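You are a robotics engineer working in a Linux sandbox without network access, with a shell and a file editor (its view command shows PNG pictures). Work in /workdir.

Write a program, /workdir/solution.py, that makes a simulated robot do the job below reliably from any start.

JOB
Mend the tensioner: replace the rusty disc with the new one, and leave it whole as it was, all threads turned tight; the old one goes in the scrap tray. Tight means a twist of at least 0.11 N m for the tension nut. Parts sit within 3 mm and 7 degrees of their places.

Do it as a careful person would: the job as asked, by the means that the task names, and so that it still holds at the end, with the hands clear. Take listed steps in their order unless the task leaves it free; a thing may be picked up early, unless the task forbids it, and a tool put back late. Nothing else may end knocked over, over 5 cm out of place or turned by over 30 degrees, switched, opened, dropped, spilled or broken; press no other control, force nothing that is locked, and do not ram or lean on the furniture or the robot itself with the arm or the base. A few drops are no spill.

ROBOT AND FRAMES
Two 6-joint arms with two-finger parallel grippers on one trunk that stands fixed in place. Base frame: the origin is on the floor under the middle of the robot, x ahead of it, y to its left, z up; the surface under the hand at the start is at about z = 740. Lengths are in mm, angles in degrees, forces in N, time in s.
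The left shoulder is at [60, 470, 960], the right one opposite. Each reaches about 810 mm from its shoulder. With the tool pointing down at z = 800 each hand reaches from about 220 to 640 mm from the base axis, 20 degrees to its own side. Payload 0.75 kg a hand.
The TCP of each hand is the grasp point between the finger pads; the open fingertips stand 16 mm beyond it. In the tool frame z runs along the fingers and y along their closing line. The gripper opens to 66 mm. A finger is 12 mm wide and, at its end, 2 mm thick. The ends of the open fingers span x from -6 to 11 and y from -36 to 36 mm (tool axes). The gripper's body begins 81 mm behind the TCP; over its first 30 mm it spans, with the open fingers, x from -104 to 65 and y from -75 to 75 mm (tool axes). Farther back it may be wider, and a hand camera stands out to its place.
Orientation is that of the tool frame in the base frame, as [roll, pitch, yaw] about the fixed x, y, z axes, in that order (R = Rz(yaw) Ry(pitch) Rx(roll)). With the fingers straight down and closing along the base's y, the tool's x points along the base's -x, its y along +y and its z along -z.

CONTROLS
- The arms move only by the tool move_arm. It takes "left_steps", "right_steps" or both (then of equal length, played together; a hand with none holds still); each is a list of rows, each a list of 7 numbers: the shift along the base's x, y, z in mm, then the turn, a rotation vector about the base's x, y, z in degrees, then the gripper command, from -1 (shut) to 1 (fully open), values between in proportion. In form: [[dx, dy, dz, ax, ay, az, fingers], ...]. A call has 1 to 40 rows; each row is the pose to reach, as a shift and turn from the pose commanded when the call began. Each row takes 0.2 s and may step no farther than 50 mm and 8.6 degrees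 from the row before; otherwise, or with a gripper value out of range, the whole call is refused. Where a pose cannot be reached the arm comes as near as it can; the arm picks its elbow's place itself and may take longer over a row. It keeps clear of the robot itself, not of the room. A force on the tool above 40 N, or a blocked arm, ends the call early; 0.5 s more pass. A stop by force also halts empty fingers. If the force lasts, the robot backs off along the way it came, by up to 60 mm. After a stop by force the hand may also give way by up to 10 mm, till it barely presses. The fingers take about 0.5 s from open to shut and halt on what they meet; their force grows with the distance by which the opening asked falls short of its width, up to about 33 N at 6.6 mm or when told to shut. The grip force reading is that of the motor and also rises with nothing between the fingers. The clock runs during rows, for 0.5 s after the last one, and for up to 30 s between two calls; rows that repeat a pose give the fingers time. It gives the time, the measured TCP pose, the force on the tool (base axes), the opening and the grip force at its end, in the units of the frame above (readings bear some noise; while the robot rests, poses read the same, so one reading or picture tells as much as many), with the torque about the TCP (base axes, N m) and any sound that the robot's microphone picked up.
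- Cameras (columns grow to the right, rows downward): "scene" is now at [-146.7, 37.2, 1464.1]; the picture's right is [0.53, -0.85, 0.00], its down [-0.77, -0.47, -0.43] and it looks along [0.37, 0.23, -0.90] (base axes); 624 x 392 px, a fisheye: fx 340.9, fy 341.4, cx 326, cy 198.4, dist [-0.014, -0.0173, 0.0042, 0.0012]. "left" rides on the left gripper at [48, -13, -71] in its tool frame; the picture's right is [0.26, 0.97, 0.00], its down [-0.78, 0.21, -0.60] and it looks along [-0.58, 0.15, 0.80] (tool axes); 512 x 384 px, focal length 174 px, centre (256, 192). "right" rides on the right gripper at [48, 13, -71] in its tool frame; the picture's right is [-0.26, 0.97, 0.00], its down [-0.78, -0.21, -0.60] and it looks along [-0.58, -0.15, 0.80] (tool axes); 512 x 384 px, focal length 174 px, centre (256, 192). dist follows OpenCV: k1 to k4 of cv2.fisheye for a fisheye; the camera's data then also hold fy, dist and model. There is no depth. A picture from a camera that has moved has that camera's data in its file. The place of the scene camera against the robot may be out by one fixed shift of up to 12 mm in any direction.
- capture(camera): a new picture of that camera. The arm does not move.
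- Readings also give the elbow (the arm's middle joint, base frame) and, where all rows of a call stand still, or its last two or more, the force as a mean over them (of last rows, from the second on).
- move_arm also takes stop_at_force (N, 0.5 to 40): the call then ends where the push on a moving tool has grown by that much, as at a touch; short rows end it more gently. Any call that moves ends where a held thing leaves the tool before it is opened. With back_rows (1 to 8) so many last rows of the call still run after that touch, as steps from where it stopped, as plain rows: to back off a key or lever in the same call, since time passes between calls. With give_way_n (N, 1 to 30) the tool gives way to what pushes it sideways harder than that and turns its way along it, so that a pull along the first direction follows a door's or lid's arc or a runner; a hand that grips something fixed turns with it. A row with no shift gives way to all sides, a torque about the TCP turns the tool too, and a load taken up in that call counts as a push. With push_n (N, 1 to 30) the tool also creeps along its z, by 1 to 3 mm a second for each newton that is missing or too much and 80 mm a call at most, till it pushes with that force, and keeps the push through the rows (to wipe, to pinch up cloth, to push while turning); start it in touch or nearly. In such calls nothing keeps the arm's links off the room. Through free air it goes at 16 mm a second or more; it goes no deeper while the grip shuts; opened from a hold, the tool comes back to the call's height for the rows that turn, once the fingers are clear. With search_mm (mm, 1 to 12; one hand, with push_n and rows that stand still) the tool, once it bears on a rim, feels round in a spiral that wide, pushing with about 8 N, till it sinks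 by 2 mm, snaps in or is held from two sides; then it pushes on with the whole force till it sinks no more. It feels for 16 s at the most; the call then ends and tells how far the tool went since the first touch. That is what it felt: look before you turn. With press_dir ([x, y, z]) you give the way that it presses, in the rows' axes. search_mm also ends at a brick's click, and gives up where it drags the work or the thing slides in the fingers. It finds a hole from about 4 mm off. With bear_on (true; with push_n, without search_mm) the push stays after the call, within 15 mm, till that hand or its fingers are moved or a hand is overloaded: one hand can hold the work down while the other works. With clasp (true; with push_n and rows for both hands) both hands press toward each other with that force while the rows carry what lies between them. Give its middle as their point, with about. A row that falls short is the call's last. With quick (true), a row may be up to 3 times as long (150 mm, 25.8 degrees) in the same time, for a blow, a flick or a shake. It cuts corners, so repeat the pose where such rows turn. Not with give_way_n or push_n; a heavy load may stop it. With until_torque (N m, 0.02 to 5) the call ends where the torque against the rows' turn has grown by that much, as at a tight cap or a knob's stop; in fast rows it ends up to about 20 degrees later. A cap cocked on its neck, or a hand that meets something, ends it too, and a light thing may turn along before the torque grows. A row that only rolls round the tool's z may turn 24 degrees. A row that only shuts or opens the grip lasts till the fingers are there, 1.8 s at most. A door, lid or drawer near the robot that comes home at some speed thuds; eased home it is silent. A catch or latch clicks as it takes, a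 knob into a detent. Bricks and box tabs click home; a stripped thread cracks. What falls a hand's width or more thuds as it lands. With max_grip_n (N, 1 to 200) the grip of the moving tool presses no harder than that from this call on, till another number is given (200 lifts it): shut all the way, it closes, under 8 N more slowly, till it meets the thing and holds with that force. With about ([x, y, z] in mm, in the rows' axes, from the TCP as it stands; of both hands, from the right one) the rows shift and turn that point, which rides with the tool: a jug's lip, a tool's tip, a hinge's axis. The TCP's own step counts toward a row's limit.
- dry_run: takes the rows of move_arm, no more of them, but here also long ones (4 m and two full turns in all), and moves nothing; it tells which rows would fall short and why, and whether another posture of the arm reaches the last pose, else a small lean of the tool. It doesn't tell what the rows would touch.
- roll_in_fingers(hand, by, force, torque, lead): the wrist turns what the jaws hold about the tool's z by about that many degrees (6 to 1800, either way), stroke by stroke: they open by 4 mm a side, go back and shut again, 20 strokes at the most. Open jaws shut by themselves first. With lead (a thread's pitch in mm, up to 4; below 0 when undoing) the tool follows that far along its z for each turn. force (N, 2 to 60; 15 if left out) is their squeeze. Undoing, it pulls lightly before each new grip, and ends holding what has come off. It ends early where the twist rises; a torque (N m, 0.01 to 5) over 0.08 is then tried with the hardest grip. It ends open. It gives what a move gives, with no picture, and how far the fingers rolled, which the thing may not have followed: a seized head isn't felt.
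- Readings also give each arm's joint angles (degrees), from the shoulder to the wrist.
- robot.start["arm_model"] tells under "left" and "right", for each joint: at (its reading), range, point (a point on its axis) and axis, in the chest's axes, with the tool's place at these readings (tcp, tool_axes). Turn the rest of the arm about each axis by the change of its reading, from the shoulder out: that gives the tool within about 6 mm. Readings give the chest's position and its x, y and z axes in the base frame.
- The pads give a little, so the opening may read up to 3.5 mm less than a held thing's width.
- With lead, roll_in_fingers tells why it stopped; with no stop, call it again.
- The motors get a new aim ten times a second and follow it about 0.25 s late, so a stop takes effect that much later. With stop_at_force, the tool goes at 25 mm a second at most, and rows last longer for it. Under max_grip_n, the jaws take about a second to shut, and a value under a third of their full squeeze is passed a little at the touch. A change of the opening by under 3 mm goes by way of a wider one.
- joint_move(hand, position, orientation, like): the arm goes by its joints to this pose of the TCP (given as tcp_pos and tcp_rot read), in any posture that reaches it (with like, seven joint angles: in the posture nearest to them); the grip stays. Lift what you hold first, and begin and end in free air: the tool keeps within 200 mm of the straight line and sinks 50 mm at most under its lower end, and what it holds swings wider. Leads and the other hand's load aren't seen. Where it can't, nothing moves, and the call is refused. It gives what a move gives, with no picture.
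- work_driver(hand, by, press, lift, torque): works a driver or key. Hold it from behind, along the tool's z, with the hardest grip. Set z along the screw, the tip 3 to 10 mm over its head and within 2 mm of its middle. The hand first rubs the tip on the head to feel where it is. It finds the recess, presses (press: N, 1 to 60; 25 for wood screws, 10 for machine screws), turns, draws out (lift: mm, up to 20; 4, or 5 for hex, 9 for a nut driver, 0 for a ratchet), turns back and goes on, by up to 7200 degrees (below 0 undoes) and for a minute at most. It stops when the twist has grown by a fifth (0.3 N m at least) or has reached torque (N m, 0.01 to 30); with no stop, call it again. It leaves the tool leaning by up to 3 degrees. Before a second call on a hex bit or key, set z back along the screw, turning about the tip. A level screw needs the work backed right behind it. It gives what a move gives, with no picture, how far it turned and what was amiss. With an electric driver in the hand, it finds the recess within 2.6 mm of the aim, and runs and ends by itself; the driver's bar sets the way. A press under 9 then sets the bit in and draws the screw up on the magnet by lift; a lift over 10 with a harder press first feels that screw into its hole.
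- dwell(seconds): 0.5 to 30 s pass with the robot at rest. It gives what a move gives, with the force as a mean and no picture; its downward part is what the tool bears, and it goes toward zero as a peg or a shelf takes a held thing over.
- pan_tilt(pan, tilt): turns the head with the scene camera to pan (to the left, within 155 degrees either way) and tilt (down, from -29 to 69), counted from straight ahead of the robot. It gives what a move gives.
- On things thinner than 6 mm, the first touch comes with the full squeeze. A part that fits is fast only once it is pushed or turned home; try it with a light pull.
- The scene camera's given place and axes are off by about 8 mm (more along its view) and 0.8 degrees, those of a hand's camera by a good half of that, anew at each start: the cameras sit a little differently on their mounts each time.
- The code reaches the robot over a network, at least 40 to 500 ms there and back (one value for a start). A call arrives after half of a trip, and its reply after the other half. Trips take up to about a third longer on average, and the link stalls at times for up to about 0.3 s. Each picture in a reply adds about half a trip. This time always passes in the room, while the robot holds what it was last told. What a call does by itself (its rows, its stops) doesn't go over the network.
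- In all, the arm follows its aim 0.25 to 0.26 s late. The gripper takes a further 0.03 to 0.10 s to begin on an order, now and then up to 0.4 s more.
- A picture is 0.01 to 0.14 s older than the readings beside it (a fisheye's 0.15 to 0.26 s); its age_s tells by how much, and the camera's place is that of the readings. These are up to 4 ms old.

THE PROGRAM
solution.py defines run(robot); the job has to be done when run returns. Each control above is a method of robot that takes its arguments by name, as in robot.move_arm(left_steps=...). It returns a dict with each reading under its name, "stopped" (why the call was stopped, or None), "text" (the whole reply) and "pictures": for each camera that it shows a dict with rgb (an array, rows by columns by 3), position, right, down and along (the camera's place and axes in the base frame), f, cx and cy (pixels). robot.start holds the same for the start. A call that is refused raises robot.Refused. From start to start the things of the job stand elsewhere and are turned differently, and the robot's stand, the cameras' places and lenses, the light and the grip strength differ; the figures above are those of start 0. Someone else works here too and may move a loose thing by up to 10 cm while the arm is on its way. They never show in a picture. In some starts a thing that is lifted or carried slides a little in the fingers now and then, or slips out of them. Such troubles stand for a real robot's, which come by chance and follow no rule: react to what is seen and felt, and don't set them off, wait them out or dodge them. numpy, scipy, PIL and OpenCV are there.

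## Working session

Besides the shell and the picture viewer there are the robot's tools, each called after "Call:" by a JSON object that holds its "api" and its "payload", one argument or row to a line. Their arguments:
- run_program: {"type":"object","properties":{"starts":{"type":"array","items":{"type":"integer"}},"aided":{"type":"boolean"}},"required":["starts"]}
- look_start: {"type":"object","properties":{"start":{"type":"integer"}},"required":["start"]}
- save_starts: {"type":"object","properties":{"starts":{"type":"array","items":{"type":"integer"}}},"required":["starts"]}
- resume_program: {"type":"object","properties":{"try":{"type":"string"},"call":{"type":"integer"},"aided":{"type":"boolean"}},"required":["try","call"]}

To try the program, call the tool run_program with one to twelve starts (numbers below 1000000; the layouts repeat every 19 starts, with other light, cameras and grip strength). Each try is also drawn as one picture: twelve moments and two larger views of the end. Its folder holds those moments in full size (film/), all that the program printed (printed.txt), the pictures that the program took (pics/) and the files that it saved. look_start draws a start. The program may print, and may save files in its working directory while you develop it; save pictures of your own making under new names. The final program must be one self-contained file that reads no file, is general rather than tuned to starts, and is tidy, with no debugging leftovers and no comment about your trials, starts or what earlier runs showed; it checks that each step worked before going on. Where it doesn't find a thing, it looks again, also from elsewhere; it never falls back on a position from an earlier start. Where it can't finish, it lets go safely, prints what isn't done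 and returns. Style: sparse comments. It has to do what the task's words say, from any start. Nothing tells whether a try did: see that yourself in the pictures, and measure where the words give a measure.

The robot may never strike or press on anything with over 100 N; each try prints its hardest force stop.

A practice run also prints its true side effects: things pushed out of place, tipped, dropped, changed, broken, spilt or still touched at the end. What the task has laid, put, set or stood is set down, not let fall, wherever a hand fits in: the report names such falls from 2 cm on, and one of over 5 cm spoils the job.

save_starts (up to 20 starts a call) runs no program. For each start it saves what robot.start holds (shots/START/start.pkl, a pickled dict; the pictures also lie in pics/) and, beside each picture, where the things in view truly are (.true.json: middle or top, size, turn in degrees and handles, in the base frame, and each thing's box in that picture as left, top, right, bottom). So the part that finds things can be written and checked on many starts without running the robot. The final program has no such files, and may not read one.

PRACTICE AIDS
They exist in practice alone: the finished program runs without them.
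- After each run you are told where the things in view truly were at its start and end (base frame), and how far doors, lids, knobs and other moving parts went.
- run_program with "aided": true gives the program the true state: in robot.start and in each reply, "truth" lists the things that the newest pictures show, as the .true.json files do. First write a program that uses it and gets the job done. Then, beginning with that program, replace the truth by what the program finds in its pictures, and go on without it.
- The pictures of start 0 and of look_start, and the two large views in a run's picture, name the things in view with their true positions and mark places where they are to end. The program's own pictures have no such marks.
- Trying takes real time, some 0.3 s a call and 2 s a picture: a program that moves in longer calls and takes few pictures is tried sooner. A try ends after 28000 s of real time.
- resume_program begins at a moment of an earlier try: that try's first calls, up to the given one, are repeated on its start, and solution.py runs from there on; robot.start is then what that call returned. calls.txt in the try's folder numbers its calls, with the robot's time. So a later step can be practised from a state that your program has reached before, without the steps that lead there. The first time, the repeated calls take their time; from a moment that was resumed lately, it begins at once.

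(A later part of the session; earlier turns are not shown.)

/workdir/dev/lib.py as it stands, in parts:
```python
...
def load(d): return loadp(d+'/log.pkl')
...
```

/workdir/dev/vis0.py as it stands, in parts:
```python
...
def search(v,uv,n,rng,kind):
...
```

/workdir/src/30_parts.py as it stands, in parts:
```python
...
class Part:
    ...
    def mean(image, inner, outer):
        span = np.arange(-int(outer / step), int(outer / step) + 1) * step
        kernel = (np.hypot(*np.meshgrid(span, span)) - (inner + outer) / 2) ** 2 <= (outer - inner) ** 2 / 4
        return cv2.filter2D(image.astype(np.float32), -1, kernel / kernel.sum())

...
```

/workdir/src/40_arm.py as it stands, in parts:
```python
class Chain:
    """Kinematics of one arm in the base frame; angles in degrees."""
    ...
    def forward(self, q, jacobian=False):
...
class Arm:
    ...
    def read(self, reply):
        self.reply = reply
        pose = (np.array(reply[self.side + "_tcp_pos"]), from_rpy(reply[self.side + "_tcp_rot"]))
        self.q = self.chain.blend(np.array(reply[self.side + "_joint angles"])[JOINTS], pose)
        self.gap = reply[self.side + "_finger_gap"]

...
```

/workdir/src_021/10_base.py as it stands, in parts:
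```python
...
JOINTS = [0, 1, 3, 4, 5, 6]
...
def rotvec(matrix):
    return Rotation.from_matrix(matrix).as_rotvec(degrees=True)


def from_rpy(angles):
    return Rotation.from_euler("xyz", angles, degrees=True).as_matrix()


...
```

```bash
cd /workdir; cat dev/build.sh; cat dev/ed.py; cat dev/m.sh; cat dev/sum.sh; cat dev/blk.py; ls dev; cat dev/lib.py | head -80
```

```text
#!/bin/bash
cd /workdir
if [ "$1" = final ]; then cat src/*.py > solution.py
else cat src/*.py dev/harness.py "$@" > solution.py
cat >> solution.py <<'X'

_run=run
def run(robot):
    _run(_Log(robot))
X
echo "_RESUME='$RESUME'.split()" >> solution.py
fi
python3 -m py_compile solution.py
class F:
    def __init__(s,n): s.p='/workdir/'+n; s.s=open(s.p).read()
    def r(s,a,b):
        assert a in s.s,a; s.s=s.s.replace(a,b); open(s.p,'w').write(s.s); return s
    def cut(s,a,z,b):
        i=s.s.index(a); j=s.s.index(z,i+1) if z else len(s.s); s.s=s.s[:i]+b+s.s[j:]; open(s.p,'w').write(s.s); return s
B,V,P,A,J,H=[F(n) for n in ('src/10_base.py','src/20_view.py','src/30_parts.py','src/40_arm.py','src/50_job.py','dev/harness.py')]
#!/bin/bash
/workdir/dev/d.sh $1 $2 $3 300 | grep -v -E "None \['stops so far[^,]*, the hardest at 40 N'\]$" | sed 's/dq.*F /F /; s/shift.*tilt/tilt/; s/tension //; s/\. / /g; s/\.,/,/g; s/ [0-9]*s\]/]/' | cut -c1-${4:-140}
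#!/bin/bash
# sum.sh 021 : one line of steps per run
for d in /workdir/runs/$1*; do echo -n "$(basename $d): "; grep -E '>>|##|stopped|sound|REFUSED' $d/dbg.txt | python3 -c "
import sys,re
o=[]
for l in sys.stdin:
    n=re.match(r'\[(\d+)',l)[1]; l=l.replace('tension nut','N').replace('tension spring','S').replace('spring cup','C').replace('rusty disc','R').replace('new disc','D'); w=l.split()
    if w[2]=='>>':
        if w[3] not in('set_down','unscrew','finish'): o.append(w[3].replace('pull_','').replace('put_','').replace('_down','')+(''.join(w[4:5]) if w[3] not in('slide_down','start_thread','tighten') else '')+n)
    elif w[2]=='##': o.append('##SLIP:'+w[5]+n)
    else: o.append('!'+' '.join(l.split('):')[-1].split()[:4])+'@'+n)
print(*o)"; done
import re,sys,glob
for d in sorted(sum([glob.glob('/workdir/runs/'+a+'*') for a in sys.argv[1:]],[])):
    last=(0,0); o=[]
    for l in open(d+'/dbg.txt'):
        m=re.search(r'^\[(\d+).* look .*block.*\(array\(\[(.*?)\]\), (\S+),',l)
        if m:
            p=[float(x) for x in m[2].split(',')]
            if abs(p[0]-last[0])+abs(p[1]-last[1])>3: o.append('%s:(%d,%d)'%(m[1],p[0],p[1])); last=p
    print(d[-11:],*o)
an1.py
base0.py
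blk.py
build.sh
cal005.pkl
cands.py
contact.py
d.sh
e1.py
e2.py
e3.py
e4.py
e5.py
e6.py
e7.py
ed.py
edge.pkl
edge.py
feat.py
final_022.py
fing.py
geo.py
geo2.py
geo3.py
harness.py
kin.py
lib.py
m.sh
mkset.py
modelfit.py
mont.py
moved.py
s.sh
set.pkl
strokes.py
sum.sh
thand.py
tneg.py
tsearch.py
tset.py
vis0.py
import glob,pickle,sys
exec(''.join(open(f).read() for f in sorted(glob.glob('/workdir/src/*.py'))))
np.set_printoptions(suppress=True,linewidth=220,precision=2)
def loadp(f):
    out=[]
    with open(f,'rb') as f:
        while 1:
            try: out.append(pickle.load(f))
            except Exception: break
    return out
def load(d): return loadp(d+'/log.pkl')
def views(d):
    out=[]
    for x in loadp(d+'/views.pkl'):
        v=View.__new__(View); v.__dict__.update(x); v.rgb=v.rgb.astype(np.float32); out.append(v)
    return out
def tile(ims,cols,out='/workdir/pics/a.png'):
    h=max(i.shape[0] for i in ims);w=max(i.shape[1] for i in ims); rows=-(-len(ims)//cols)
    G=np.zeros((rows*h,cols*w,3),np.uint8)
    for k,i in enumerate(ims): G[k//cols*h:k//cols*h+i.shape[0],k%cols*w:k%cols*w+i.shape[1]]=i
    cv2.imwrite(out,G)
def crop(v,c,half,sc,pts=(),label=''):
    c=np.round(c).astype(int); im=cv2.getRectSubPix(v.rgb[...,::-1].astype(np.uint8),(2*half+1,2*half+1),(float(c[0]),float(c[1])))
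    im=cv2.resize(im,None,fx=sc,fy=sc,interpolation=cv2.INTER_CUBIC)
    for P,col in pts:
        for p in np.reshape(P,(-1,2)):
            p=((p-c+half+.5)*sc).astype(int)
            if 0<=p[0]<im.shape[1] and 0<=p[1]<im.shape[0]: im[p[1],p[0]]=col; im[p[1]-1,p[0]]=col; im[p[1],p[0]-1]=col
    cv2.putText(im,label,(3,12),0,0.4,(0,0,0),3);cv2.putText(im,label,(3,12),0,0.4,(0,255,255),1)
    return im
class _R:
    start=pickle.load(open('/workdir/shots/0/start.pkl','rb'))
def mkjob(): return Job(_R)
TN={'new disc':'disc'}
def truth(v,part):
    t=v.truth.get(TN.get(part.name,part.name)); return t
```

```bash
cd /workdir; cat dev/harness.py; cat dev/d.sh; cat dev/s.sh; dev/sum.sh 024
```

```text
# ---- dev harness
import pickle as _pk, time as _time, traceback as _tb
np.set_printoptions(suppress=True,linewidth=220,precision=2)
_T={'t':0,'n':0,'truth':{},'pic':0}
class _Log:
    def __init__(s,robot):
        s._r=robot; s.start=robot.start; s.Refused=robot.Refused; s._old=[]
        if _RESUME:
            with open('/workdir/'+_RESUME[0]+'/log.pkl','rb') as f: s._old=[_pk.load(f) for _ in range(int(_RESUME[1])+1)]
            s.start=s._old.pop(0)[2]
        s._f=open('log.pkl','wb'); s._put('start',{},s.start)
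    def _put(s,n,k,o):
        _T['t']=o.get('time',_T['t'])
        for t in o.get('truth') or []: _T['truth'][t['name']]=t
        _pk.dump((n,k,o),s._f); s._f.flush()
    def __getattr__(s,n):
        def f(**k):
            try:
                if s._old:
                    n0,k0,o=s._old.pop(0); assert n0==n,('replay diverged',_T['n']+1,n0,n)
                else: o=getattr(s._r,n)(**k)
            except s.Refused as e:
                dbg('REFUSED',n,e); raise
            _T['n']+=1; s._put(n,k,o)
            ex=[l for l in o['text'].split('\n') if not l.startswith(('time:','left_','right_','chest','head pan','taken','left joints allow','right joints allow'))]
            if ex or o['stopped']: dbg('  !',n,o['stopped'],ex)
            return o
        return f
_dbgf=open('dbg.txt','w')
def dbg(*a): print(f"[{_T['n']} {_T['t']:.0f}s]",*a,file=_dbgf,flush=True)
def tr(n):
    t=_T['truth'].get(n); b=_T['truth'].get('service board')
    return None if not t or not b else (np.array(t['centre'])-[b['centre'][0]+30,b['centre'][1],0],t.get('yaw'),t.get('tilt'))
_vf=open('views.pkl','wb')
_mt=Arm.match
def _mt2(s,*a):
    r=_mt(s,*a); _T['ag']=f'{r[0]}/{r[1]}'; return r
Arm.match=_mt2
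_look=Arm.look
def _look2(self):
    e0=self.where(np.zeros(3)); v=_look(self)
    if v is not None:
        v.n=_T['n']; _pk.dump(dict(v.__dict__,rgb=v.rgb.astype(np.uint8),side=self.side,mount=self.mount,held=(lambda j:j and j.held and (j.held.name,j.held_point,j.held_axis))(_T.get('job')),block=self.error[9:].copy(),truth={k:tr(k) for k in ('disc','rusty disc','spring cup','tension spring','tension nut','scrap tray','tensioner block')}),_vf); _vf.flush()
    dbg('look',self.side,_T.get('ag'),'tcp',self.where(np.zeros(3)),'shift',self.where(np.zeros(3))-e0,'tilt',np.degrees(self.pose()[1][:2,2]),'gap',self.gap,'block',self.error[9:],tr('tensioner block'))
    return v
Arm.look=_look2
_follow=Arm.follow
def _follow2(self,path,*a,**k):
    q0=self.q.copy(); r=_follow(self,path,*a,**k)
    dbg('   mv',self.side[0],len(path),'tcp',self.pose()[0].round(1),'err',(self.pose()[0]-self.pose(np.array(path[-1]))[0]).round(1),'dq',path[-1]-q0,'miss',self.q-path[-1],'F',self.reply[self.side+'_force'],'g',self.gap)
    return r
Arm.follow=_follow2
_N={'new disc':'disc'}
def _err(name,place,axis):
    t=tr(_N.get(name,name))
    return 'no truth' if t is None else f"err {(place-t[0]).round(1)} tilt {angle_between(axis,UP):.0f}/{t[2]}"
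def _wrap(n,after=None):
    f=getattr(Job,n)
    def g(s,*a,**k):
        _T['job']=s
        p=[x.name for x in a if isinstance(x,Part)] or (s.held and [s.held.name]) or ''
        if not after: dbg('>>',n,*p)
        try: r=f(s,*a,**k)
        except Slip as e:
            if not hasattr(e,'told'):
                e.told=1; dbg('## SLIP in',n,*p,_tb.extract_tb(e.__traceback__)[-1].name,'gap',s.arm.gap,[tr(_N.get(x,x)) for x in p])
            raise
        if after: after(s,r,*a)
        return r
    setattr(Job,n,g)
for _n in 'locate pick set_down park scrap pull_off put_on slide_down unscrew start_thread tighten snug finish'.split(): _wrap(_n)
_wrap('see',lambda s,r,v,p: dbg('== see',p.name,r,_err(p.name,p.place,p.axis) if r else tr(_N.get(p.name,p.name)),'%.2f'%_T.pop('share',0)))
_wrap('on_post',lambda s,r,v,p,*h: dbg('== on_post',p.name,r,_err(p.name,p.place,p.axis) if r else '',tr(_N.get(p.name,p.name)),'%.2f'%_T.pop('share',0)))
_wrap('look_in_hand',lambda s,r,*a: dbg('== in_hand',s.held.name,s.held_point,'off %.1f'%angle_between(s.held_axis,s.square),_err(s.held.name,s.arm.where(s.held_point),s.arm.pose()[1]@s.held_axis),'%.2f'%_T.pop('share',0)))
_wrap('notice',lambda s,r,v: dbg('== tray',s.tray,tr('scrap tray')))
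_fp=fit_part
def fit_part(*a,**k):
    r=_fp(*a,**k); _T['share']=max(_T.get('share',0),r[2]); return r
_tw=Arm.twist
def _tw2(s):
    r=_tw(s); dbg('   twist %.2f'%r,'q6 %.1f'%s.q[5],tr('tension nut'),tr('tensioner block')); return r
Arm.twist=_tw2
#!/bin/bash
# d.sh run from to : dbg lines by call number
awk -v a=$2 -v b=$3 '{n=substr($1,2)+0; if(n>=a&&n<=b)print}' /workdir/runs/$1/dbg.txt | sed 's/(array(//g; s/  */ /g; s/\[ /[/g' | cut -c1-${4:-200}
#!/bin/bash
# s.sh run from to : story (no moves)
/workdir/dev/d.sh $1 ${2:-0} ${3:-9999} ${4:-150} | grep -E '>>|==|##|stopped|twist|sound|REFUSED' | sed 's/tension //; s/\. / /g; s/\.,/,/g'
024_start17: offN9 !the force on the@17 parkN72 offS82 parkS90 offC97 parkC107 offR116 scrapR125 pickD132 parkD153 pickD161 onD176 slide184 pickC190 onC199 slide204 pickS211 onS219 slide230 pickN235 pickN238 onN251 start_thread262 tighten266 snug306 snug331 snug357
024_start21: offN9 parkN58 offS65 parkS75 offC84 parkC95 offR104 scrapR115 pickD122 onD130 slide144 pickC150 onC168 slide179 pickS184 onS198 slide207 pickN215 onN225 start_thread229 tighten233 snug273 snug306 snug341
024_start26: offN9 parkN74 offS82 parkS91 offC98 parkC107 offR114 scrapR126 pickD133 !the force on the@147 parkD148 !the force on the@150 pickD158 onD198 slide205 pickC212 onC225 slide231 pickS236 onS256 slide261 pickN269 onN278 start_thread287 tighten291 snug326 snug361 snug390
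024_start34: offN9 parkN55 offS62 parkS71 offC78 parkC86 offR93 scrapR105 pickD113 onD125 slide132 pickC138 pickC141 onC152 slide161 pickS166 onS175 slide187 pickN193 onN201 start_thread209 tighten213 snug247 snug276 snug310
024_start36: offN9 !the force on the@17 parkN79 offS89 parkS101 offC109 parkC118 offR125 scrapR135 pickD142 parkD160 pickD167 locateD173 pickD177 parkD189 pickD196 onD207 slide212 pickC219 onC227 slide236 pickS242 onS254 slide259 pickN268 onN277 start_thread285 tighten289 snug324 snug351 snug377
024_start47: offN9 !the force on the@19 !the force on the@21 !the force on the@23 !the force on the@44 !the force on the@46 !the force on the@63 !the force on the@65 !the force on the@78 !the force on the@80 parkN129 offS136 parkS150 offC157 parkC165 offR172 scrapR183 pickD190 onD208 slide215 pickC221 onC230 slide236 !the force on the@240 pickS247 onS259 slide270 pickN276 onN285 start_thread291 tighten295 snug334 snug364 snug392
024_start8: offN9 parkN55 offS64 parkS72 offC83 parkC92 offR101 scrapR110 pickD117 parkD130 pickD139 onD151 slide158 pickC164 onC180 slide188 pickS194 onS207 slide217 pickN225 onN233 start_thread243 tighten247 snug281 snug310 snug337
024_start9: offN9 !the force on the@19 !the force on the@21 !the force on the@34 !the force on the@36 !the force on the@50 !the force on the@52 !the force on the@73 !the force on the@91 ##SLIP:unscrew101 locateN104 offN106 parkN116 offS125 parkS133 offC140 parkC153 offR162 scrapR172 pickD181 onD189 slide195 pickC201 onC215 slide264 pickS273 pickS276 onS288 slide302 !the force on the@304 pickN311 onN323 start_thread333 !the force on the@334 tighten338 !the force on the@370 snug386 snug411 snug437
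```

```bash
cd /workdir; grep -E "look .*block" runs/024_start9/dbg.txt | python3 -c "
import sys,re
last=None
for l in sys.stdin:
    m=re.search(r'^\[(\d+).* look .*block.*\(array\(\[(.*?)\]\), (\S+),',l)
    if m:
        k=(m[2],m[3])
        if k!=last: print(m[1],m[2],m[3],end=' | ')
        last=k
" | cut -c1-3000
```

```text
7   0.,   0., 795. -90.0 | 25  -2.,  -4., 795. -90.0 | 40  -7., -10., 795. -91.0 | 46  -7.,  -9., 795. -91.0 | 56 -12., -13., 795. -92.0 | 65 -12., -12., 795. -92.0 | 74 -11., -12., 795. -92.0 | 86 -13., -12., 795. -91.0 | 92 -18., -13., 795. -88.0 | 95 -18., -12., 795. -88.0 | 101 -16., -10., 795. -88.0 | 114 -15., -11., 795. -66.0 | 260 -15., -12., 795. -66.0 | 273 -14., -11., 795. -66.0 | 338 -13., -11., 795. -65.0 | 343 -12., -11., 795. -65.0 | 356 -13., -11., 795. -65.0 | 376 -20., -15., 795. -60.0 | 380 -19., -15., 795. -59.0 | 435 -21., -16., 795. -59.0 | 
```

```bash
cd /workdir; dev/m.sh 024_start9 86 118 170; cat runs/024_start9/printed.txt | head -20
```

```text
[86] look right 143/29.74999999975922 tcp [-10.63 -13.01 851.25] tilt [0.76 0.59] gap 29.5 block [-13.07 -12.14 -0.82] [-13, -12, 795.]), -91.0, 0)
[86] == on_post nut True err [-0.3 -0.1 -0.6] tilt 1/0 [-13, -12, 848.]), 69.0, 0) 0.76
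[88] mv r 1 tcp [-12.6 -12.8 854.3] err [0.2 0.1 -0.6] F [12.7, 14.3, 0.8] g 43.6
[91] ! move_arm stopped in row 7 (right hand): the force on the tool passed its limit at 40 N (the readings are from after the stop); the commanded pose is now the measur
[91] mv r 4 tcp [-13.8 -15.9 852.4] err [-1.8 -2.7 -7.2] F [19.2, 22.4, 6.9] g 29.9
[92] look right 143/32.749999999733355 tcp [-14.92 -13.43 852.14] tilt [-0.23 -0.19] gap 29.9 block [-17.05 -12.79 2.09] [-18, -13, 795.]), -88.0, 0)
[92] == on_post nut True err [0.9 0.2 -0.4] tilt 0/0 [-18, -13, 848.]), -63.0, 0) 0.75
[94] mv r 4 tcp [-15 -15.3 852.6] err [-0.1 -1.9 -6.6] F [1.6, 0.9, -6.1] g 29.9
[95] look right 144/32.74999999973238 tcp [-15.72 -13 852.38] tilt [-0.28 -0.31] gap 29.9 block [-18.24 -12.4 2.24] [-18, -12, 795.]), -88.0, 0)
[95] == on_post nut True err [-0.1 -0.3 -0.4] tilt 1/0 [-18, -12, 848.]), -63.0, 0) 0.78
[97] mv r 1 tcp [-17.4 -12.7 856.2] err [0.5 0.3 0.9] F [-13.2, -16.6, -5.0] g 44.1
[100] mv r 4 tcp [-10.9 -12.5 868.5] err [0.5 0.6 4.6] F [-2.0, -1.9, 0.6] g 30.5
[101] look right 138/31.999999999711367 tcp [-11.93 -10.1 868.38] tilt [0.96 0.63] gap 30.5 block [-17.24 -10.29 2.16] [-16, -10, 795.]), -88.0, 0)
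[101] == on_post nut False [-16, -9, 860.]), 174.0, 1) 0.14
[101] ## SLIP in unscrew nut_height gap 30.5 []
[103] mv r 2 tcp [-9.7 -10.5 885.2] err [0.6 0.7 4 ] F [-7.4, -7.4, -2.8] g 43.6
[104] >> locate nut
[105] mv r 27 tcp [-17.5 -10.7 884 ] err [-0.2 -0.4 -2.3] F [6.2, 9.4, -0.7] g 65.9
[106] look right 162/45.99999999955555 tcp [-18.06 -9.1 884.35] tilt [-0.08 0.48] gap 65.9 block [-15.79 -11.18 2.04] [-16, -10, 795.]), -88.0, 0)
[106] == on_post nut True err [0.7 -1.2 0.4] tilt 0/0 [-16, -10, 849.]), 174.0, 0) 0.77
[106] >> pull_off nut
[108] look right 157/45.99999999955884 tcp [-17.29 -8.4 884.47] tilt [0.19 0.66] gap 54.0 block [-15.69 -11.18 1.87] [-16, -10, 795.]), -88.0, 0)
[108] == on_post nut True err [0.5 -1.2 0.7] tilt 0/0 [-16, -10, 849.]), 174.0, 0) 0.80
[108] >> unscrew
[110] mv r 2 tcp [-15.7 -12.4 856.4] err [-0.3 -0.5 -0.8] F [1.3, 2.1, -1.2] g 45.1
[113] mv r 4 tcp [-12.8 -12.8 865.6] err [0.5 0.3 2.4] F [7.1, 8.5, 1.0] g 30.9
[114] look right 101/2.9999999999711697 tcp [-13.03 -11.4 864.82] tilt [1.14 0.75] gap 30.9 block [-15.01 -9.4 1.41] [-15, -11, 795.]), -66.0, 0)
[114] == on_post nut True err [0.5 0.2 0.5] tilt 2/1 [-14, -11, 858.]), 39.0, 1) 0.69
[116] look right 103/5.249999999952252 tcp [-13.07 -10.68 865.51] tilt [1.2 0.86] gap 30.1 block [-10.66 -8.16 5 ] [-15, -11, 795.]), -66.0, 0)
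[116] == in_hand nut [-0.97 -0.24 6.56] off 2.1 err [0.2 -0.1 -0.1] tilt 1/2 0.68
[116] >> park nut
[117] mv r 22 tcp [-100.5 -44 830.6] err [1 2.1 0.9] F [5.0, 8.9, -1.1] g 30.1
[118] look right 104/2.4999999999778058 tcp [-102.89 -43.09 831.11] tilt [0.26 1.15] gap 30.1 block [-9.73 -8.49 6.02] [-15, -11, 795.]), -66.0, 0)
[118] == in_hand nut [-0.97 -0.24 6.56] off 2.1 err [0.3 -2 0.6] tilt 3/2 0.00
[118] >> set_down nut
The tensioner is mended, its nut tight at 0.23 N m, the rusty disc in the tray.
```

```bash
cd /workdir; dev/m.sh 024_start9 10 27 170; echo; dev/m.sh 024_start17 10 40 170; python3 dev/blk.py 024
```

```text
[11] mv r 11 tcp [0.2 -0.3 880.8] err [-0.4 0 0.2] F [2.1, 4.5, -1.0] g 44.0
[12] look right 136/41.99999999963392 tcp [0.86 0.27 880.45] tilt [4.06 4.71] gap 44.0 block [0.18 -0.37 -0.32] [0, 0, 795.]), -90.0, 0)
[12] == on_post nut True err [-0.7 -0.3 0.9] tilt 0/0 [0, 0, 843.]), -90.0, 0) 0.78
[12] >> unscrew
[14] mv r 2 tcp [-0.9 -1.4 851.9] err [-1 -1 0.4] F [-15.7, -17.5, -4.9] g 44.0
[15] mv r 1 tcp [0.7 0.4 854.7] err [0.6 0.9 2.7] F [11.2, 13.5, 2.0] g 44.0
[16] mv r 1 tcp [0.8 -0.2 851.3] err [0.6 0.2 -0.1] F [11.6, 14.8, 0.6] g 44.0
[18] mv r 4 tcp [-1.1 -2.7 851.2] err [-1.2 -2.3 -8.2] F [0.2, -0.2, -0.3] g 30.5
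[19] ! move_arm stopped in row 4 (right hand): the force on the tool passed its limit at 40 N (the readings are from after the stop); the commanded pose is now the measur
[19] mv r 8 tcp [-1.5 -3.1 851.4] err [10.4 12.1 -8 ] F [-19.4, -24.7, -0.6] g 30.5
[21] ! move_arm stopped in row 4 (right hand): the force on the tool passed its limit at 40 N (the readings are from after the stop); the commanded pose is now the measur
[21] mv r 7 tcp [-1.7 -3.3 851.4] err [10.2 11.9 0.9] F [-14.5, -15.9, -1.0] g 30.5
[24] mv r 3 tcp [-1.2 -2.6 878.1] err [0.1 0.1 0.9] F [-1.7, -2.0, -1.5] g 44.5
[25] look right 137/40.99999999965038 tcp [-0.68 -2.2 878.09] tilt [4.16 4.67] gap 44.5 block [-1.52 -4.14 -0.28] [-2, -4, 795.]), -90.0, 0)
[25] == on_post nut True err [-0.1 0.2 0.2] tilt 1/0 [-2, -4, 843.]), -90.0, 0) 0.76
[27] mv r 2 tcp [-1.4 -5.5 850.2] err [-0.1 -0.5 -0.5] F [-7.4, -9.6, -3.6] g 44.5

[11] mv r 13 tcp [0.6 1.6 883.2] err [0.3 1.7 2.7] F [14.6, 13.5, 3.8] g 43.9
[12] look right 131/44.99999999961502 tcp [0.91 0.56 882.81] tilt [5.33 5 ] gap 43.9 block [0.23 -0.02 -0.15] [0, 0, 795.]), -90.0, 0)
[12] == on_post nut True err [-0.7 0.2 0.7] tilt 0/0 [0, 0, 843.]), -90.0, 0) 0.75
[12] >> unscrew
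[14] mv r 2 tcp [0.5 0.4 849.9] err [0.4 0.6 -1.4] F [-6.8, -6.3, -3.5] g 43.9
[16] mv r 4 tcp [-1.5 -3.1 849.8] err [-1.7 -2.9 -9.4] F [22.8, 20.2, -0.3] g 30.7
[17] ! move_arm stopped in row 5 (right hand): the force on the tool passed its limit at 40 N (the readings are from after the stop); the commanded pose is now the measur
[17] mv r 9 tcp [-4.1 -4.6 850.2] err [11 10.2 -9 ] F [-23.2, -21.2, -0.9] g 30.7
[19] mv r 6 tcp [-12.5 -13 850.1] err [2.6 1.9 -0.1] F [3.1, 2.2, 0.0] g 30.6
[21] mv r 3 tcp [-11.9 -12.3 878.3] err [1 1 1.2] F [7.7, 6.8, 0.7] g 44.7
[22] look right 139/45.999999999609244 tcp [-12.94 -12.49 878.23] tilt [5.09 4.95] gap 44.7 block [-13.07 -13.35 0.48] [-13, -13, 795.]), -89.0, 0)
[22] == on_post nut True err [-0.9 -0.2 0.5] tilt 0/0 [-13, -13, 843.]), -90.0, 0) 0.69
[24] mv r 2 tcp [-13.1 -13.7 850 ] err [-0.2 0.4 -1 ] F [15.5, 15.9, 1.9] g 44.7
[26] look right 154/53.99999999959246 tcp [-14.66 -14.46 850.87] tilt [0.73 1.39] gap 30.5 block [-13.65 -14.83 0.81] [-14, -14, 795.]), -89.0, 0)
[26] == on_post nut True err [0.3 -0.7 1.2] tilt 0/0 [-14, -14, 843.]), 118.0, 0) 0.69
[28] mv r 1 tcp [-12.8 -16.4 853.1] err [0.7 -0.7 1.4] F [10.7, 9.3, 0.2] g 44.5
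[29] mv r 1 tcp [-13.3 -16.1 853.3] err [0.2 -0.4 0.2] F [-3.2, -3.4, -2.5] g 44.5
[31] look right 164/37.99999999971081 tcp [-16.68 -14.19 853.87] tilt [0.47 1.31] gap 30.9 block [-15.37 -14.72 1.9 ] [-16, -15, 795.]), -88.0, 0)
[31] == on_post nut True err [0.4 0.5 -0.1] tilt 1/0 [-16, -15, 844.]), -15.0, 0) 0.76
[33] mv r 1 tcp [-16.3 -15.9 848.9] err [-1 -0.3 -2.7] F [18.0, 16.5, -0.1] g 44.0
[34] mv r 1 tcp [-15 -15.8 851.1] err [0.3 -0.3 -0.2] F [-4.9, -5.1, -2.4] g 44.0
[36] look right 154/36.74999999972137 tcp [-19.02 -15.26 852.07] tilt [0.44 0.9 ] gap 30.8 block [-17.19 -16.02 2.66] [-18, -16, 795.]), -87.0, 0)
[36] == on_post nut True err [-0.1 0.9 -1.9] tilt 2/0 [-18, -16, 845.]), -143.0, 0) 0.76
[38] mv r 1 tcp [-17.3 -16.6 852.6] err [-0.2 0.2 0.4] F [-13.4, -12.6, -4.6] g 44.1
[40] look right 151/36.74999999971766 tcp [-21.64 -16.12 853.93] tilt [0.04 0.26] gap 31.1 block [-19.93 -16.84 4.31] [-20, -17, 795.]), -86.0, 0)
[40] == on_post nut True err [-0.8 1.1 -1.4] tilt 2/0 [-20, -17, 845.]), 97.0, 0) 0.73
024_start17 22:(-13,-13) 31:(-16,-15) 40:(-20,-17) 44:(-23,-21) 51:(-26,-22) 64:(-29,-24) 266:(-32,-25)
024_start21 47:(-3,-1) 258:(-2,-5)
024_start26 31:(-2,-2) 58:(-5,-4) 321:(-6,-7)
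024_start34
024_start36 22:(-13,-13) 36:(-23,-17) 299:(-26,-18) 306:(-28,-20) 322:(-30,-23)
024_start47 27:(-4,-5) 50:(-6,-7) 69:(-11,-11) 84:(-16,-15) 300:(-20,-17) 322:(-21,-21) 389:(-23,-24)
/024_start8
/024_start9 25:(-2,-4) 40:(-7,-10) 56:(-12,-13) 92:(-18,-13) 101:(-16,-10) 338:(-13,-11) 376:(-20,-15)
```

```bash
cd /workdir; python3 dev/blk.py 019 020 021 023; ls runs | tr '\n' ' '
```

```text
/019_start0
019_start16 348:(-3,1) 370:(9,-8)
/019_start4 16:(9,-21) 21:(30,-29)
/020_start0 35:(-1,-4)
/020_start1 49:(-1,-3)
020_start13 35:(-3,2) 52:(-7,2) 277:(-11,-1) 283:(-14,-2) 287:(-16,-4) 336:(-23,-2) 378:(-21,-8)
/020_start2 31:(2,-3) 174:(1,-6)
/020_start4 262:(-2,2)
/020_start9 77:(-2,-3) 104:(1,-1) 474:(0,3) 628:(1,6) 633:(7,15)
/021_start0 366:(2,-5)
/021_start1
021_start11
021_start13 21:(-3,2) 272:(-8,1) 331:(-11,-1)
021_start15
021_start17 74:(-3,-3) 102:(0,-2) 110:(-2,-4) 381:(-1,1) 399:(1,8) 443:(3,15) 537:(1,13)
021_start18
021_start28 28:(2,-4) 65:(3,-11) 357:(6,-5)
/021_start3 423:(-1,3)
/021_start5 284:(-2,2)
/021_start7 20:(-3,-4) 56:(-6,-8)
/021_start8 538:(-1,-3)
/023_start0 200:(-1,-3)
023_start12 300:(-2,-2)
023_start14
023_start15
/023_start6 217:(-3,1) 248:(-6,2)
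/023_start7 22:(-2,-2)
/023_start8
/023_start9 65:(14,2) 86:(13,-1) 97:(16,3) 113:(29,7) 394:(31,9) 420:(28,7) 516:(25,6) 540:(23,4)
002_start1 003_start4 004_start4 005_start0 005_start13 005_start16 005_start4 006_start4 007_start4 008_start1 008_start4 008_start9 009_start9 010_start16 011_start16 012_start16 013_start16 013_start9 014_start16 014_start9 015_start16 016_start16 017_start16 018_start16 019_start0 019_start16 019_start4 020_start0 020_start1 020_start13 020_start2 020_start4 020_start9 021_start0 021_start1 021_start11 021_start13 021_start15 021_start17 021_start18 021_start28 021_start3 021_start5 021_start7 021_start8 022_start10 023_start0 023_start12 023_start14 023_start15 023_start6 023_start7 023_start8 023_start9 024_start17 024_start21 024_start26 024_start34 024_start36 024_start47 024_start8 024_start9 
```

```bash
cd /workdir; cat dev/strokes.py; python3 dev/strokes.py runs/024_start17 2>&1 | head -40
```

```text
exec(open('/workdir/dev/lib.py').read())
for d in sys.argv[1:]:
    L=load('/workdir/runs/'+d); print(d); T={}
    prev=None
    for i,(n,k,o) in enumerate(L):
        T0=dict(T)
        for t in o.get('truth') or []: T[t['name']]=t
        side='left' if 'left_steps' in k else 'right'
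        if n=='move_arm' and prev is not None and 'max_grip_n' in k:
            dq=np.array(o[side+'_joint angles'])-prev[side+'_joint angles']
            if abs(dq[6])>20 and 'tensioner block' in T:
                b0,b1=T0['tensioner block'],T['tensioner block']; n0,n1=T0['tension nut'],T['tension nut']
                print(i,side[0],k['max_grip_n'],'dq6 %.0f'%dq[6],'slip %.0f'%((n1['yaw']-n0['yaw']+dq[6]*(1 if side=='right' else -1)+180)%360-180),'block',np.array(b1['centre'])-b0['centre'],b1['yaw']-b0['yaw'],b1.get('tilt'),'tcp',(np.array(o[side+'_tcp_pos'])-prev[side+'_tcp_pos']).round(1),'gap',o[side+'_finger_gap'],o[side+'_gripper_force'],'z',n1['centre'][2],'STOP' if o['stopped'] else '')
        if 'left_tcp_pos' in o: prev=o
Traceback (most recent call last):
  File "/workdir/dev/strokes.py", line 3, in <module>
    L=load('/workdir/runs/'+d); print(d); T={}
  File "<string>", line 11, in load
  File "<string>", line 6, in loadp
FileNotFoundError: [Errno 2] No such file or directory: '/workdir/runs/runs/024_start17/log.pkl'
```

```bash
cd /workdir; python3 dev/strokes.py 024_start17 024_start36 021_start11 2>&1 | head -75
```

```text
024_start17
25 r 24 dq6 -210 slip -2 block [-1. -1.  0.] 0.0 0 tcp [-1.4  0.4  0.8] gap 30.5 19.8 z 843.0 
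30 r 11 dq6 -220 slip 6 block [-2. -1.  0.] 1.0 0 tcp [-3.6  2.8  1.3] gap 30.9 9.2 z 844.0 
35 r 11 dq6 -232 slip -0 block [-2. -1.  0.] 1.0 0 tcp [-3.6  2.9  1.3] gap 30.8 9.3 z 845.0 
39 r 11 dq6 -239 slip -0 block [-2. -1.  0.] 1.0 0 tcp [-4.2  2.7  1.7] gap 31.1 9.6 z 845.0 
43 r 11 dq6 -239 slip -5 block [-3. -4.  0.] -1.0 1 tcp [-3.7  0.2 -0.4] gap 29.1 9.4 z 847.0 
50 r 11 dq6 -239 slip 3 block [-2. -1.  0.] 1.0 0 tcp [-2.5  2.2  1.5] gap 31.0 9.1 z 847.0 
55 r 11 dq6 -240 slip -2 block [-1. -1.  0.] 1.0 0 tcp [-2.8  2.   1.2] gap 30.8 9.3 z 847.0 
61 r 11 dq6 -239 slip -0 block [-1.  0.  0.] 1.0 0 tcp [-3.3  2.6  1.4] gap 31.0 9.1 z 848.0 
67 r 11 dq6 -239 slip 8 block [-2. -1.  0.] 1.0 0 tcp [-2.9  3.   1.4] gap 31.0 9.4 z 849.0 
263 r 24 dq6 149 slip 0 block [0. 0. 0.] 1.0 0 tcp [-0.6 -0.3 -0.1] gap 30.5 20.9 z 848.0 
271 r 11 dq6 207 slip 2 block [0. 0. 0.] 0.0 0 tcp [-1.4  1.9  0.5] gap 31.0 9.0 z 848.0 
274 r 11 dq6 207 slip 1 block [0. 0. 0.] 0.0 0 tcp [-1.   1.6  0.3] gap 30.8 9.8 z 847.0 
279 r 11 dq6 207 slip 1 block [0. 0. 0.] 0.0 0 tcp [-0.9  1.   0. ] gap 31.0 9.6 z 847.0 
284 r 11 dq6 207 slip -1 block [0. 0. 0.] -1.0 0 tcp [-1.9  1.8 -0.1] gap 31.2 9.2 z 846.0 
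291 r 11 dq6 207 slip 0 block [0. 0. 0.] 0.0 0 tcp [-1.1  0.2 -0.1] gap 30.8 9.1 z 845.0 
294 r 11 dq6 208 slip 2 block [0. 0. 0.] 0.0 0 tcp [-1.3  0.8 -0.4] gap 30.9 8.9 z 845.0 
300 r 11 dq6 208 slip 2 block [0. 0. 0.] 0.0 0 tcp [-0.4  0.7  0. ] gap 31.2 9.4 z 844.0 
024_start36
25 r 24 dq6 -208 slip -0 block [0. 0. 0.] 0.0 0 tcp [-1.5  1.4  0.4] gap 30.4 22.6 z 843.0 
42 r 11 dq6 -240 slip -2 block [ 0. -1.  0.] 0.0 0 tcp [-0.2  0.6  1.2] gap 30.8 10.6 z 844.0 
45 r 11 dq6 -239 slip 1 block [0. 0. 0.] 0.0 0 tcp [ 1.7 -1.1  0.8] gap 30.9 9.9 z 845.0 
49 r 11 dq6 -239 slip -1 block [ 0. -1.  0.] 0.0 0 tcp [ 2.2 -1.5  0.9] gap 30.9 10.8 z 846.0 
55 r 11 dq6 -240 slip -1 block [0. 0. 0.] 0.0 0 tcp [ 1.9 -0.6 -0.8] gap 31.0 10.4 z 846.0 
59 r 11 dq6 -240 slip -0 block [0. 0. 0.] 0.0 0 tcp [ 1.9 -0.3  0.5] gap 30.7 10.4 z 847.0 
64 r 11 dq6 -240 slip -2 block [-1.  0.  0.] 0.0 0 tcp [ 1.6 -1.4  0.4] gap 31.0 10.9 z 848.0 
68 r 11 dq6 -240 slip -0 block [-1.  0.  0.] 0.0 0 tcp [ 3.4 -1.4  0.5] gap 31.1 10.3 z 848.0 
74 r 11 dq6 -239 slip -1 block [-1.  0.  0.] 0.0 0 tcp [ 2.6 -0.6  1.7] gap 31.0 10.7 z 850.0 
286 r 24 dq6 149 slip 0 block [1. 1. 0.] -1.0 0 tcp [-0.9 -2.5 -0.4] gap 30.3 27.9 z 848.0 
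293 r 11 dq6 208 slip 1 block [-1. -1.  0.] 0.0 0 tcp [ 0.7 -0.7 -1.5] gap 31.4 10.3 z 848.0 
298 r 11 dq6 207 slip 0 block [-1. -1.  0.] 0.0 0 tcp [ 0.5 -0.1 -0.1] gap 30.9 9.7 z 847.0 
302 r 11 dq6 207 slip -1 block [0. 0. 0.] 0.0 0 tcp [-0.6  0.5 -1.1] gap 30.9 10.1 z 847.0 
305 r 11 dq6 208 slip 2 block [-2. -2.  0.] -1.0 0 tcp [-0.2 -2.3 -1.4] gap 30.9 10.9 z 846.0 
310 r 11 dq6 207 slip 2 block [-1. -1.  0.] 0.0 0 tcp [ 0.6 -0.9 -0.8] gap 30.9 10.6 z 845.0 
316 r 11 dq6 208 slip 0 block [ 0. -1.  0.] 0.0 0 tcp [ 0.5 -0.5  0.4] gap 31.2 10.8 z 845.0 
321 r 11 dq6 208 slip 0 block [-1. -1.  0.] 0.0 0 tcp [ 0.6 -0.4 -0.7] gap 30.8 9.9 z 844.0 
021_start11
18 l 24 dq6 239 slip 1 block [0. 0. 0.] 0.0 0 tcp [0.2 0.1 0.7] gap 30.3 25.1 z 843.0 
23 l 11 dq6 239 slip -1 block [0. 0. 0.] 0.0 0 tcp [0.4 0.7 0.7] gap 31.3 9.5 z 844.0 
27 l 11 dq6 239 slip -1 block [0. 0. 0.] 0.0 0 tcp [0.8 0.6 1.2] gap 31.0 9.1 z 845.0 
33 l 11 dq6 239 slip -0 block [ 0. -1.  0.] 0.0 0 tcp [1.  2.1 0.5] gap 31.0 9.5 z 845.0 
38 l 11 dq6 239 slip -2 block [0. 0. 0.] 0.0 0 tcp [1.  1.4 0.6] gap 31.0 9.3 z 846.0 
42 l 11 dq6 239 slip -0 block [0. 0. 0.] 0.0 0 tcp [0.9 1.3 0.4] gap 30.9 9.4 z 847.0 
49 l 11 dq6 239 slip -0 block [0. 0. 0.] 0.0 0 tcp [0.8 1.3 0.4] gap 31.0 9.8 z 847.0 
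56 l 11 dq6 239 slip -1 block [0. 0. 0.] 0.0 0 tcp [1.2 1.3 0.7] gap 31.1 9.2 z 848.0 
64 l 11 dq6 239 slip -0 block [0. 1. 0.] 0.0 0 tcp [1.8 1.3 0.9] gap 31.6 9.6 z 849.0 
223 l 24 dq6 -149 slip 0 block [0. 0. 0.] 0.0 0 tcp [-1.6  0.8 -0.2] gap 30.4 25.2 z 848.0 
232 l 11 dq6 -208 slip 1 block [0. 0. 0.] 0.0 0 tcp [-0.7 -1.1 -1.6] gap 30.7 9.5 z 848.0 
236 l 11 dq6 -208 slip -0 block [0. 0. 0.] 0.0 0 tcp [-0.5 -0.3 -0.5] gap 31.2 9.5 z 847.0 
239 l 11 dq6 -208 slip -0 block [0. 0. 0.] 0.0 0 tcp [-0.4 -0.6  0.5] gap 30.9 9.8 z 846.0 
243 l 11 dq6 -208 slip 1 block [0. 0. 0.] 0.0 0 tcp [-1.5 -0.8  0. ] gap 31.0 9.5 z 846.0 
247 l 11 dq6 -208 slip 3 block [0. 0. 0.] 0.0 0 tcp [ 0.  -0.5 -0.4] gap 31.1 9.1 z 845.0 
250 l 11 dq6 -208 slip 2 block [ 0. -1.  0.] 0.0 0 tcp [-0.8 -0.6 -0.5] gap 31.0 9.8 z 845.0 
254 l 11 dq6 -207 slip 0 block [0. 0. 0.] 0.0 0 tcp [-1.3 -1.  -0.1] gap 31.4 9.3 z 844.0 
```

```bash
cd /workdir; dev/d.sh 024_start17 22 45 230 | grep -v on_post
```

```text
[22 35s] look right 139/45.999999999609244 tcp [-12.94 -12.49 878.23] shift [-1.06 -0.21 -0.11] tilt [5.09 4.95] gap 44.7 block [-13.07 -13.35 0.48] [-13., -13., 795.]), -89.0, 0)
[23 37s] ! move_arm None ['stops so far: 1, the hardest at 40 N']
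[24 39s] ! move_arm None ['stops so far: 1, the hardest at 40 N']
[24 39s] mv r 2 tcp [-13.1 -13.7 850. ] err [-0.2 0.4 -1. ] dq [-0.12 6.46 -7.32 0.05 6.23 -0.08] miss [0.04 -0.21 0.59 -0.01 -0.63 0.18] F [15.5, 15.9, 1.9] g 44.7
[25 43s] ! move_arm None ['stops so far: 1, the hardest at 40 N']
[26 43s] look right 154/53.99999999959246 tcp [-14.66 -14.46 850.87] shift [-0.18 -1.14 0.05] tilt [0.73 1.39] gap 30.5 block [-13.65 -14.83 0.81] [-14., -14., 795.]), -89.0, 0)
[27 47s] ! move_arm None ['stops so far: 1, the hardest at 40 N']
[28 48s] ! move_arm None ['stops so far: 1, the hardest at 40 N']
[28 48s] mv r 1 tcp [-12.8 -16.4 853.1] err [0.7 -0.7 1.4] dq [-0.2 -0.26 0. 0. 0.07 0. ] miss [-0.05 -0.15 0.03 -0.15 0.04 0.13] F [10.7, 9.3, 0.2] g 44.5
[29 50s] ! move_arm None ['stops so far: 1, the hardest at 40 N']
[29 50s] mv r 1 tcp [-13.3 -16.1 853.3] err [0.2 -0.4 0.2] dq [0.1 0. 0. 0. 0.01 0. ] miss [-0.06 -0.01 -0.02 0.05 0.08 -0.03] F [-3.2, -3.4, -2.5] g 44.5
[30 54s] ! move_arm None ['stops so far: 1, the hardest at 40 N']
[31 54s] look right 164/37.99999999971081 tcp [-16.68 -14.19 853.87] shift [0.27 -0.91 -0.69] tilt [0.47 1.31] gap 30.9 block [-15.37 -14.72 1.9 ] [-16., -15., 795.]), -88.0, 0)
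[32 58s] ! move_arm None ['stops so far: 1, the hardest at 40 N']
[33 60s] ! move_arm None ['stops so far: 1, the hardest at 40 N']
[33 60s] mv r 1 tcp [-16.3 -15.9 848.9] err [-1. -0.3 -2.7] dq [-0.15 0. 0. 0. -0.3 0. ] miss [0.11 -0.08 0.68 -0.18 -0.51 0.09] F [18.0, 16.5, -0.1] g 44.0
[34 61s] ! move_arm None ['stops so far: 1, the hardest at 40 N']
[34 61s] mv r 1 tcp [-15. -15.8 851.1] err [0.3 -0.3 -0.2] dq [-0.04 -0.25 0. 0. -0.13 0. ] miss [-0. 0.01 0.02 -0.11 -0.04 -0.11] F [-4.9, -5.1, -2.4] g 44.0
[35 66s] ! move_arm None ['stops so far: 1, the hardest at 40 N']
[36 66s] look right 154/36.74999999972137 tcp [-19.02 -15.26 852.07] shift [-0.3 -2.29 -0.32] tilt [0.44 0.9 ] gap 30.8 block [-17.19 -16.02 2.66] [-18., -16., 795.]), -87.0, 0)
[37 70s] ! move_arm None ['stops so far: 1, the hardest at 40 N']
[38 71s] ! move_arm None ['stops so far: 1, the hardest at 40 N']
[38 71s] mv r 1 tcp [-17.3 -16.6 852.6] err [-0.2 0.2 0.4] dq [-0.16 0. 0. 0. 0.14 0. ] miss [0.09 0. -0.08 -0.19 0.09 0.38] F [-13.4, -12.6, -4.6] g 44.1
[39 76s] ! move_arm None ['stops so far: 1, the hardest at 40 N']
[40 76s] look right 151/36.74999999971766 tcp [-21.64 -16.12 853.93] shift [-0.16 -2.19 -0.34] tilt [0.04 0.26] gap 31.1 block [-19.93 -16.84 4.31] [-20., -17., 795.]), -86.0, 0)
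[41 80s] ! move_arm None ['stops so far: 1, the hardest at 40 N']
[42 81s] ! move_arm None ['stops so far: 1, the hardest at 40 N']
[42 81s] mv r 1 tcp [-20.4 -17.5 850.1] err [-0.6 0. -1. ] dq [-0.2 0.3 0. 0. -0.13 0. ] miss [0.06 0.01 0.17 -0.04 -0.09 0.19] F [0.8, 1.1, -0.6] g 44.0
[43 86s] ! move_arm None ['stops so far: 1, the hardest at 40 N']
[44 86s] look right 138/30.749999999773443 tcp [-24.28 -19.5 849.38] shift [-0.15 -2.15 -0.19] tilt [-0.84 -0.67] gap 29.1 block [-23.17 -20.76 3.01] [-23., -21., 795.]), -87.0, 1)
[45 90s] ! move_arm None ['stops so far: 1, the hardest at 40 N']
```

```bash
cd /workdir; cat > dev/board.py <<'E'
exec(open('/workdir/dev/lib.py').read())
for d in sorted(sum([glob.glob('/workdir/runs/'+a+'*') for a in sys.argv[1:]],[])):
    L=load(d); last=None; o_=[]; T={}; first=None
    for i,(n,k,o) in enumerate(L):
        for t in o.get('truth') or []: T[t['name']]=t
        if 'service board' in T and 'tensioner block' in T:
            b,k=T['service board'],T['tensioner block']; cur=np.r_[b['centre'][:2],b['yaw'],k['centre'][:2],k['yaw']]
            if first is None: first=last=cur
            if np.abs(cur-last).max()>3: o_.append('%d:%s'%(i,str((cur-first).astype(int).tolist()).replace(' ',''))); last=cur
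    print(d[-11:],*o_)
E
python3 dev/board.py 024 020_start13 021_start13
```

```text
020_start13 39:[0,0,0,-5,3,5] 276:[0,0,0,-11,-1,5] 286:[0,0,0,-16,-3,2] 335:[0,1,0,-23,-1,-2] 377:[0,1,0,-21,-7,-12]
021_start13 20:[0,0,0,-3,2,4] 271:[0,1,0,-8,2,3] 345:[0,1,0,-12,0,1]
024_start17 16:[0,0,0,-2,-4,0] 19:[0,0,0,-13,-13,1] 35:[0,0,0,-18,-16,3] 43:[0,0,0,-23,-21,3] 55:[0,0,0,-27,-23,5] 67:[0,0,0,-31,-25,7]
024_start21 248:[0,0,0,-3,-4,1]
024_start26 34:[0,0,0,-4,-3,2] 320:[0,0,0,-6,-7,3]
024_start34
024_start36 17:[0,0,0,-5,-6,0] 19:[0,0,0,-13,-12,1] 31:[0,0,0,-23,-17,5] 305:[0,0,0,-28,-20,4] 325:[0,0,0,-31,-24,4]
024_start47 19:[0,0,0,-3,-4,0] 62:[0,0,0,-9,-9,0] 77:[0,0,0,-14,-13,0] 299:[0,1,0,-20,-16,-4] 321:[0,0,0,-21,-21,-6]
/024_start8
/024_start9 19:[0,0,0,-2,-4,0] 34:[0,0,0,-6,-8,-1] 49:[0,0,0,-10,-10,-2] 89:[0,0,0,-15,-10,2] 111:[0,0,0,-15,-11,24] 372:[0,1,0,-20,-14,30]
```

```bash
cd /workdir; cat > /tmp/t.py <<'E'
exec(open('/workdir/dev/lib.py').read())
for d in ['024_start17','024_start36','024_start9','020_start13','021_start11','024_start34']:
    L=load('/workdir/runs/'+d); s=L[0][2]
    side='left' if d=='021_start11' else 'right'
    c=Chain(s['arm_model'][side],np.round(s['chest position']))
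    off=(c.tool[0]-c.points[5])@c.tool[1]
    print(d,'off',off,'ax',c.axes[5]@c.tool[1]*57.3,'chest',s['chest position'],s['chest axes'][0])
    R=[]
    for n,k,o in L[1:]:
        if side+'_tcp_pos' in o:
            q=np.array(o[side+'_joint angles'])[JOINTS]; p,a=c.forward(q)
            R.append(np.r_[q[5],np.array(o[side+'_tcp_pos'])-p,rotvec(from_rpy(o[side+'_tcp_rot'])@a.T)])
    R=np.array(R)
    for lo,hi in((-180,-80),(-30,30),(80,180)):
        m=(R[:,0]>lo)&(R[:,0]<hi)
        if m.any(): print('   ',lo,m.sum(),R[m,1:].mean(0),R[m,1:4].std(0))
    if d=='024_start17':
        for i in (34,35,36,37,38,39,40):
            o=L[i][2]; print(i,L[i][0],o.get(side+'_tcp_pos'),o.get(side+'_joint angles'),o['pictures'].get(side,{}).get('position'))
E
python3 /tmp/t.py
```

```text
024_start17 off [-0.02 -0.09 94.91] ax [ 0.05  0.   57.3 ] chest [-0.1, 0.1, 960.0] [1.0, -0.0002, 0.0]
    -180 61 [ 0.05 -0.13 -0.05 -0.   -0.01  0.02] [0.25 0.25 0.34]
    -30 131 [-0.09  0.03 -0.03  0.01  0.    0.01] [0.26 0.27 0.33]
    80 42 [-0.01 -0.   -0.2  -0.    0.02  0.01] [0.25 0.28 0.32]
34 move_arm [475.5, -83.8, 848.9] [42.9, 52.4, 0.0, 46.7, 0.1, 81.7, 116.1] None
35 move_arm [471.9, -80.9, 850.2] [43.2, 52.4, 0.0, 46.5, 0.4, 82.3, -116.4] None
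36 capture None None [ 513.8 -110.2  920.5]
37 move_arm [472.9, -83.3, 850.2] [43.1, 52.3, 0.0, 46.6, 0.1, 82.4, 119.5] None
38 move_arm [473.5, -84.6, 850.6] [43.1, 52.3, 0.0, 46.5, -0.1, 82.6, 119.9] None
39 move_arm [469.3, -81.9, 852.3] [43.4, 52.3, 0.0, 46.3, 0.2, 83.2, -119.5] None
40 capture None None [ 513.5 -107.7  922.3]
024_start36 off [ 0.05  0.05 94.91] ax [ 0.05  0.   57.3 ] chest [0.0, -0.1, 959.9] [1.0, -0.0002, 0.0]
    -180 59 [ 0.03  0.06 -0.05 -0.01  0.01 -0.01] [0.29 0.28 0.29]
    -30 133 [ 0.02  0.04 -0.03 -0.01  0.01  0.01] [0.27 0.27 0.32]
    80 39 [-0.08 -0.11  0.01 -0.01  0.01 -0.01] [0.22 0.27 0.33]
024_start9 off [-0.04  0.04 95.01] ax [ 0.05  0.   57.3 ] chest [-0.0, -0.1, 960.0] [1.0, 0.0, 0.0]
    -180 55 [ 0.18 -0.04  0.11  0.01 -0.01 -0.  ] [0.28 0.26 0.32]
    -30 220 [ 0.08 -0.08  0.08  0.01 -0.   -0.  ] [0.27 0.26 0.35]
    80 43 [-0.05 -0.    0.02 -0.   -0.    0.01] [0.26 0.27 0.38]
020_start13 off [ 0.07 -0.06 95.01] ax [ 0.05  0.   57.3 ] chest [-0.1, 0.0, 959.9] [1.0, -0.0002, 0.0]
    -180 57 [-0.22  0.02 -0.08  0.    0.    0.01] [0.26 0.28 0.33]
    -30 183 [-0.04  0.01 -0.09 -0.01  0.01 -0.  ] [0.25 0.27 0.34]
    80 45 [ 0.08 -0.12 -0.11 -0.01 -0.01 -0.  ] [0.24 0.25 0.35]
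021_start11 off [-0.05  0.04 95.01] ax [ -0.04   0.   -57.3 ] chest [-0.1, -0.2, 960.1] [1.0, -0.0002, 0.0]
    -180 45 [ 0.02  0.01 -0.09  0.   -0.    0.01] [0.31 0.28 0.32]
    -30 122 [-0.06  0.1  -0.14  0.01  0.01  0.  ] [0.22 0.29 0.32]
    80 50 [ 0.09  0.05 -0.12  0.01  0.01  0.  ] [0.24 0.29 0.38]
024_start34 off [-0.03  0.01 94.91] ax [ 0.05  0.   57.3 ] chest [-0.0, -0.0, 960.2] [1.0, 0.0, 0.0]
```

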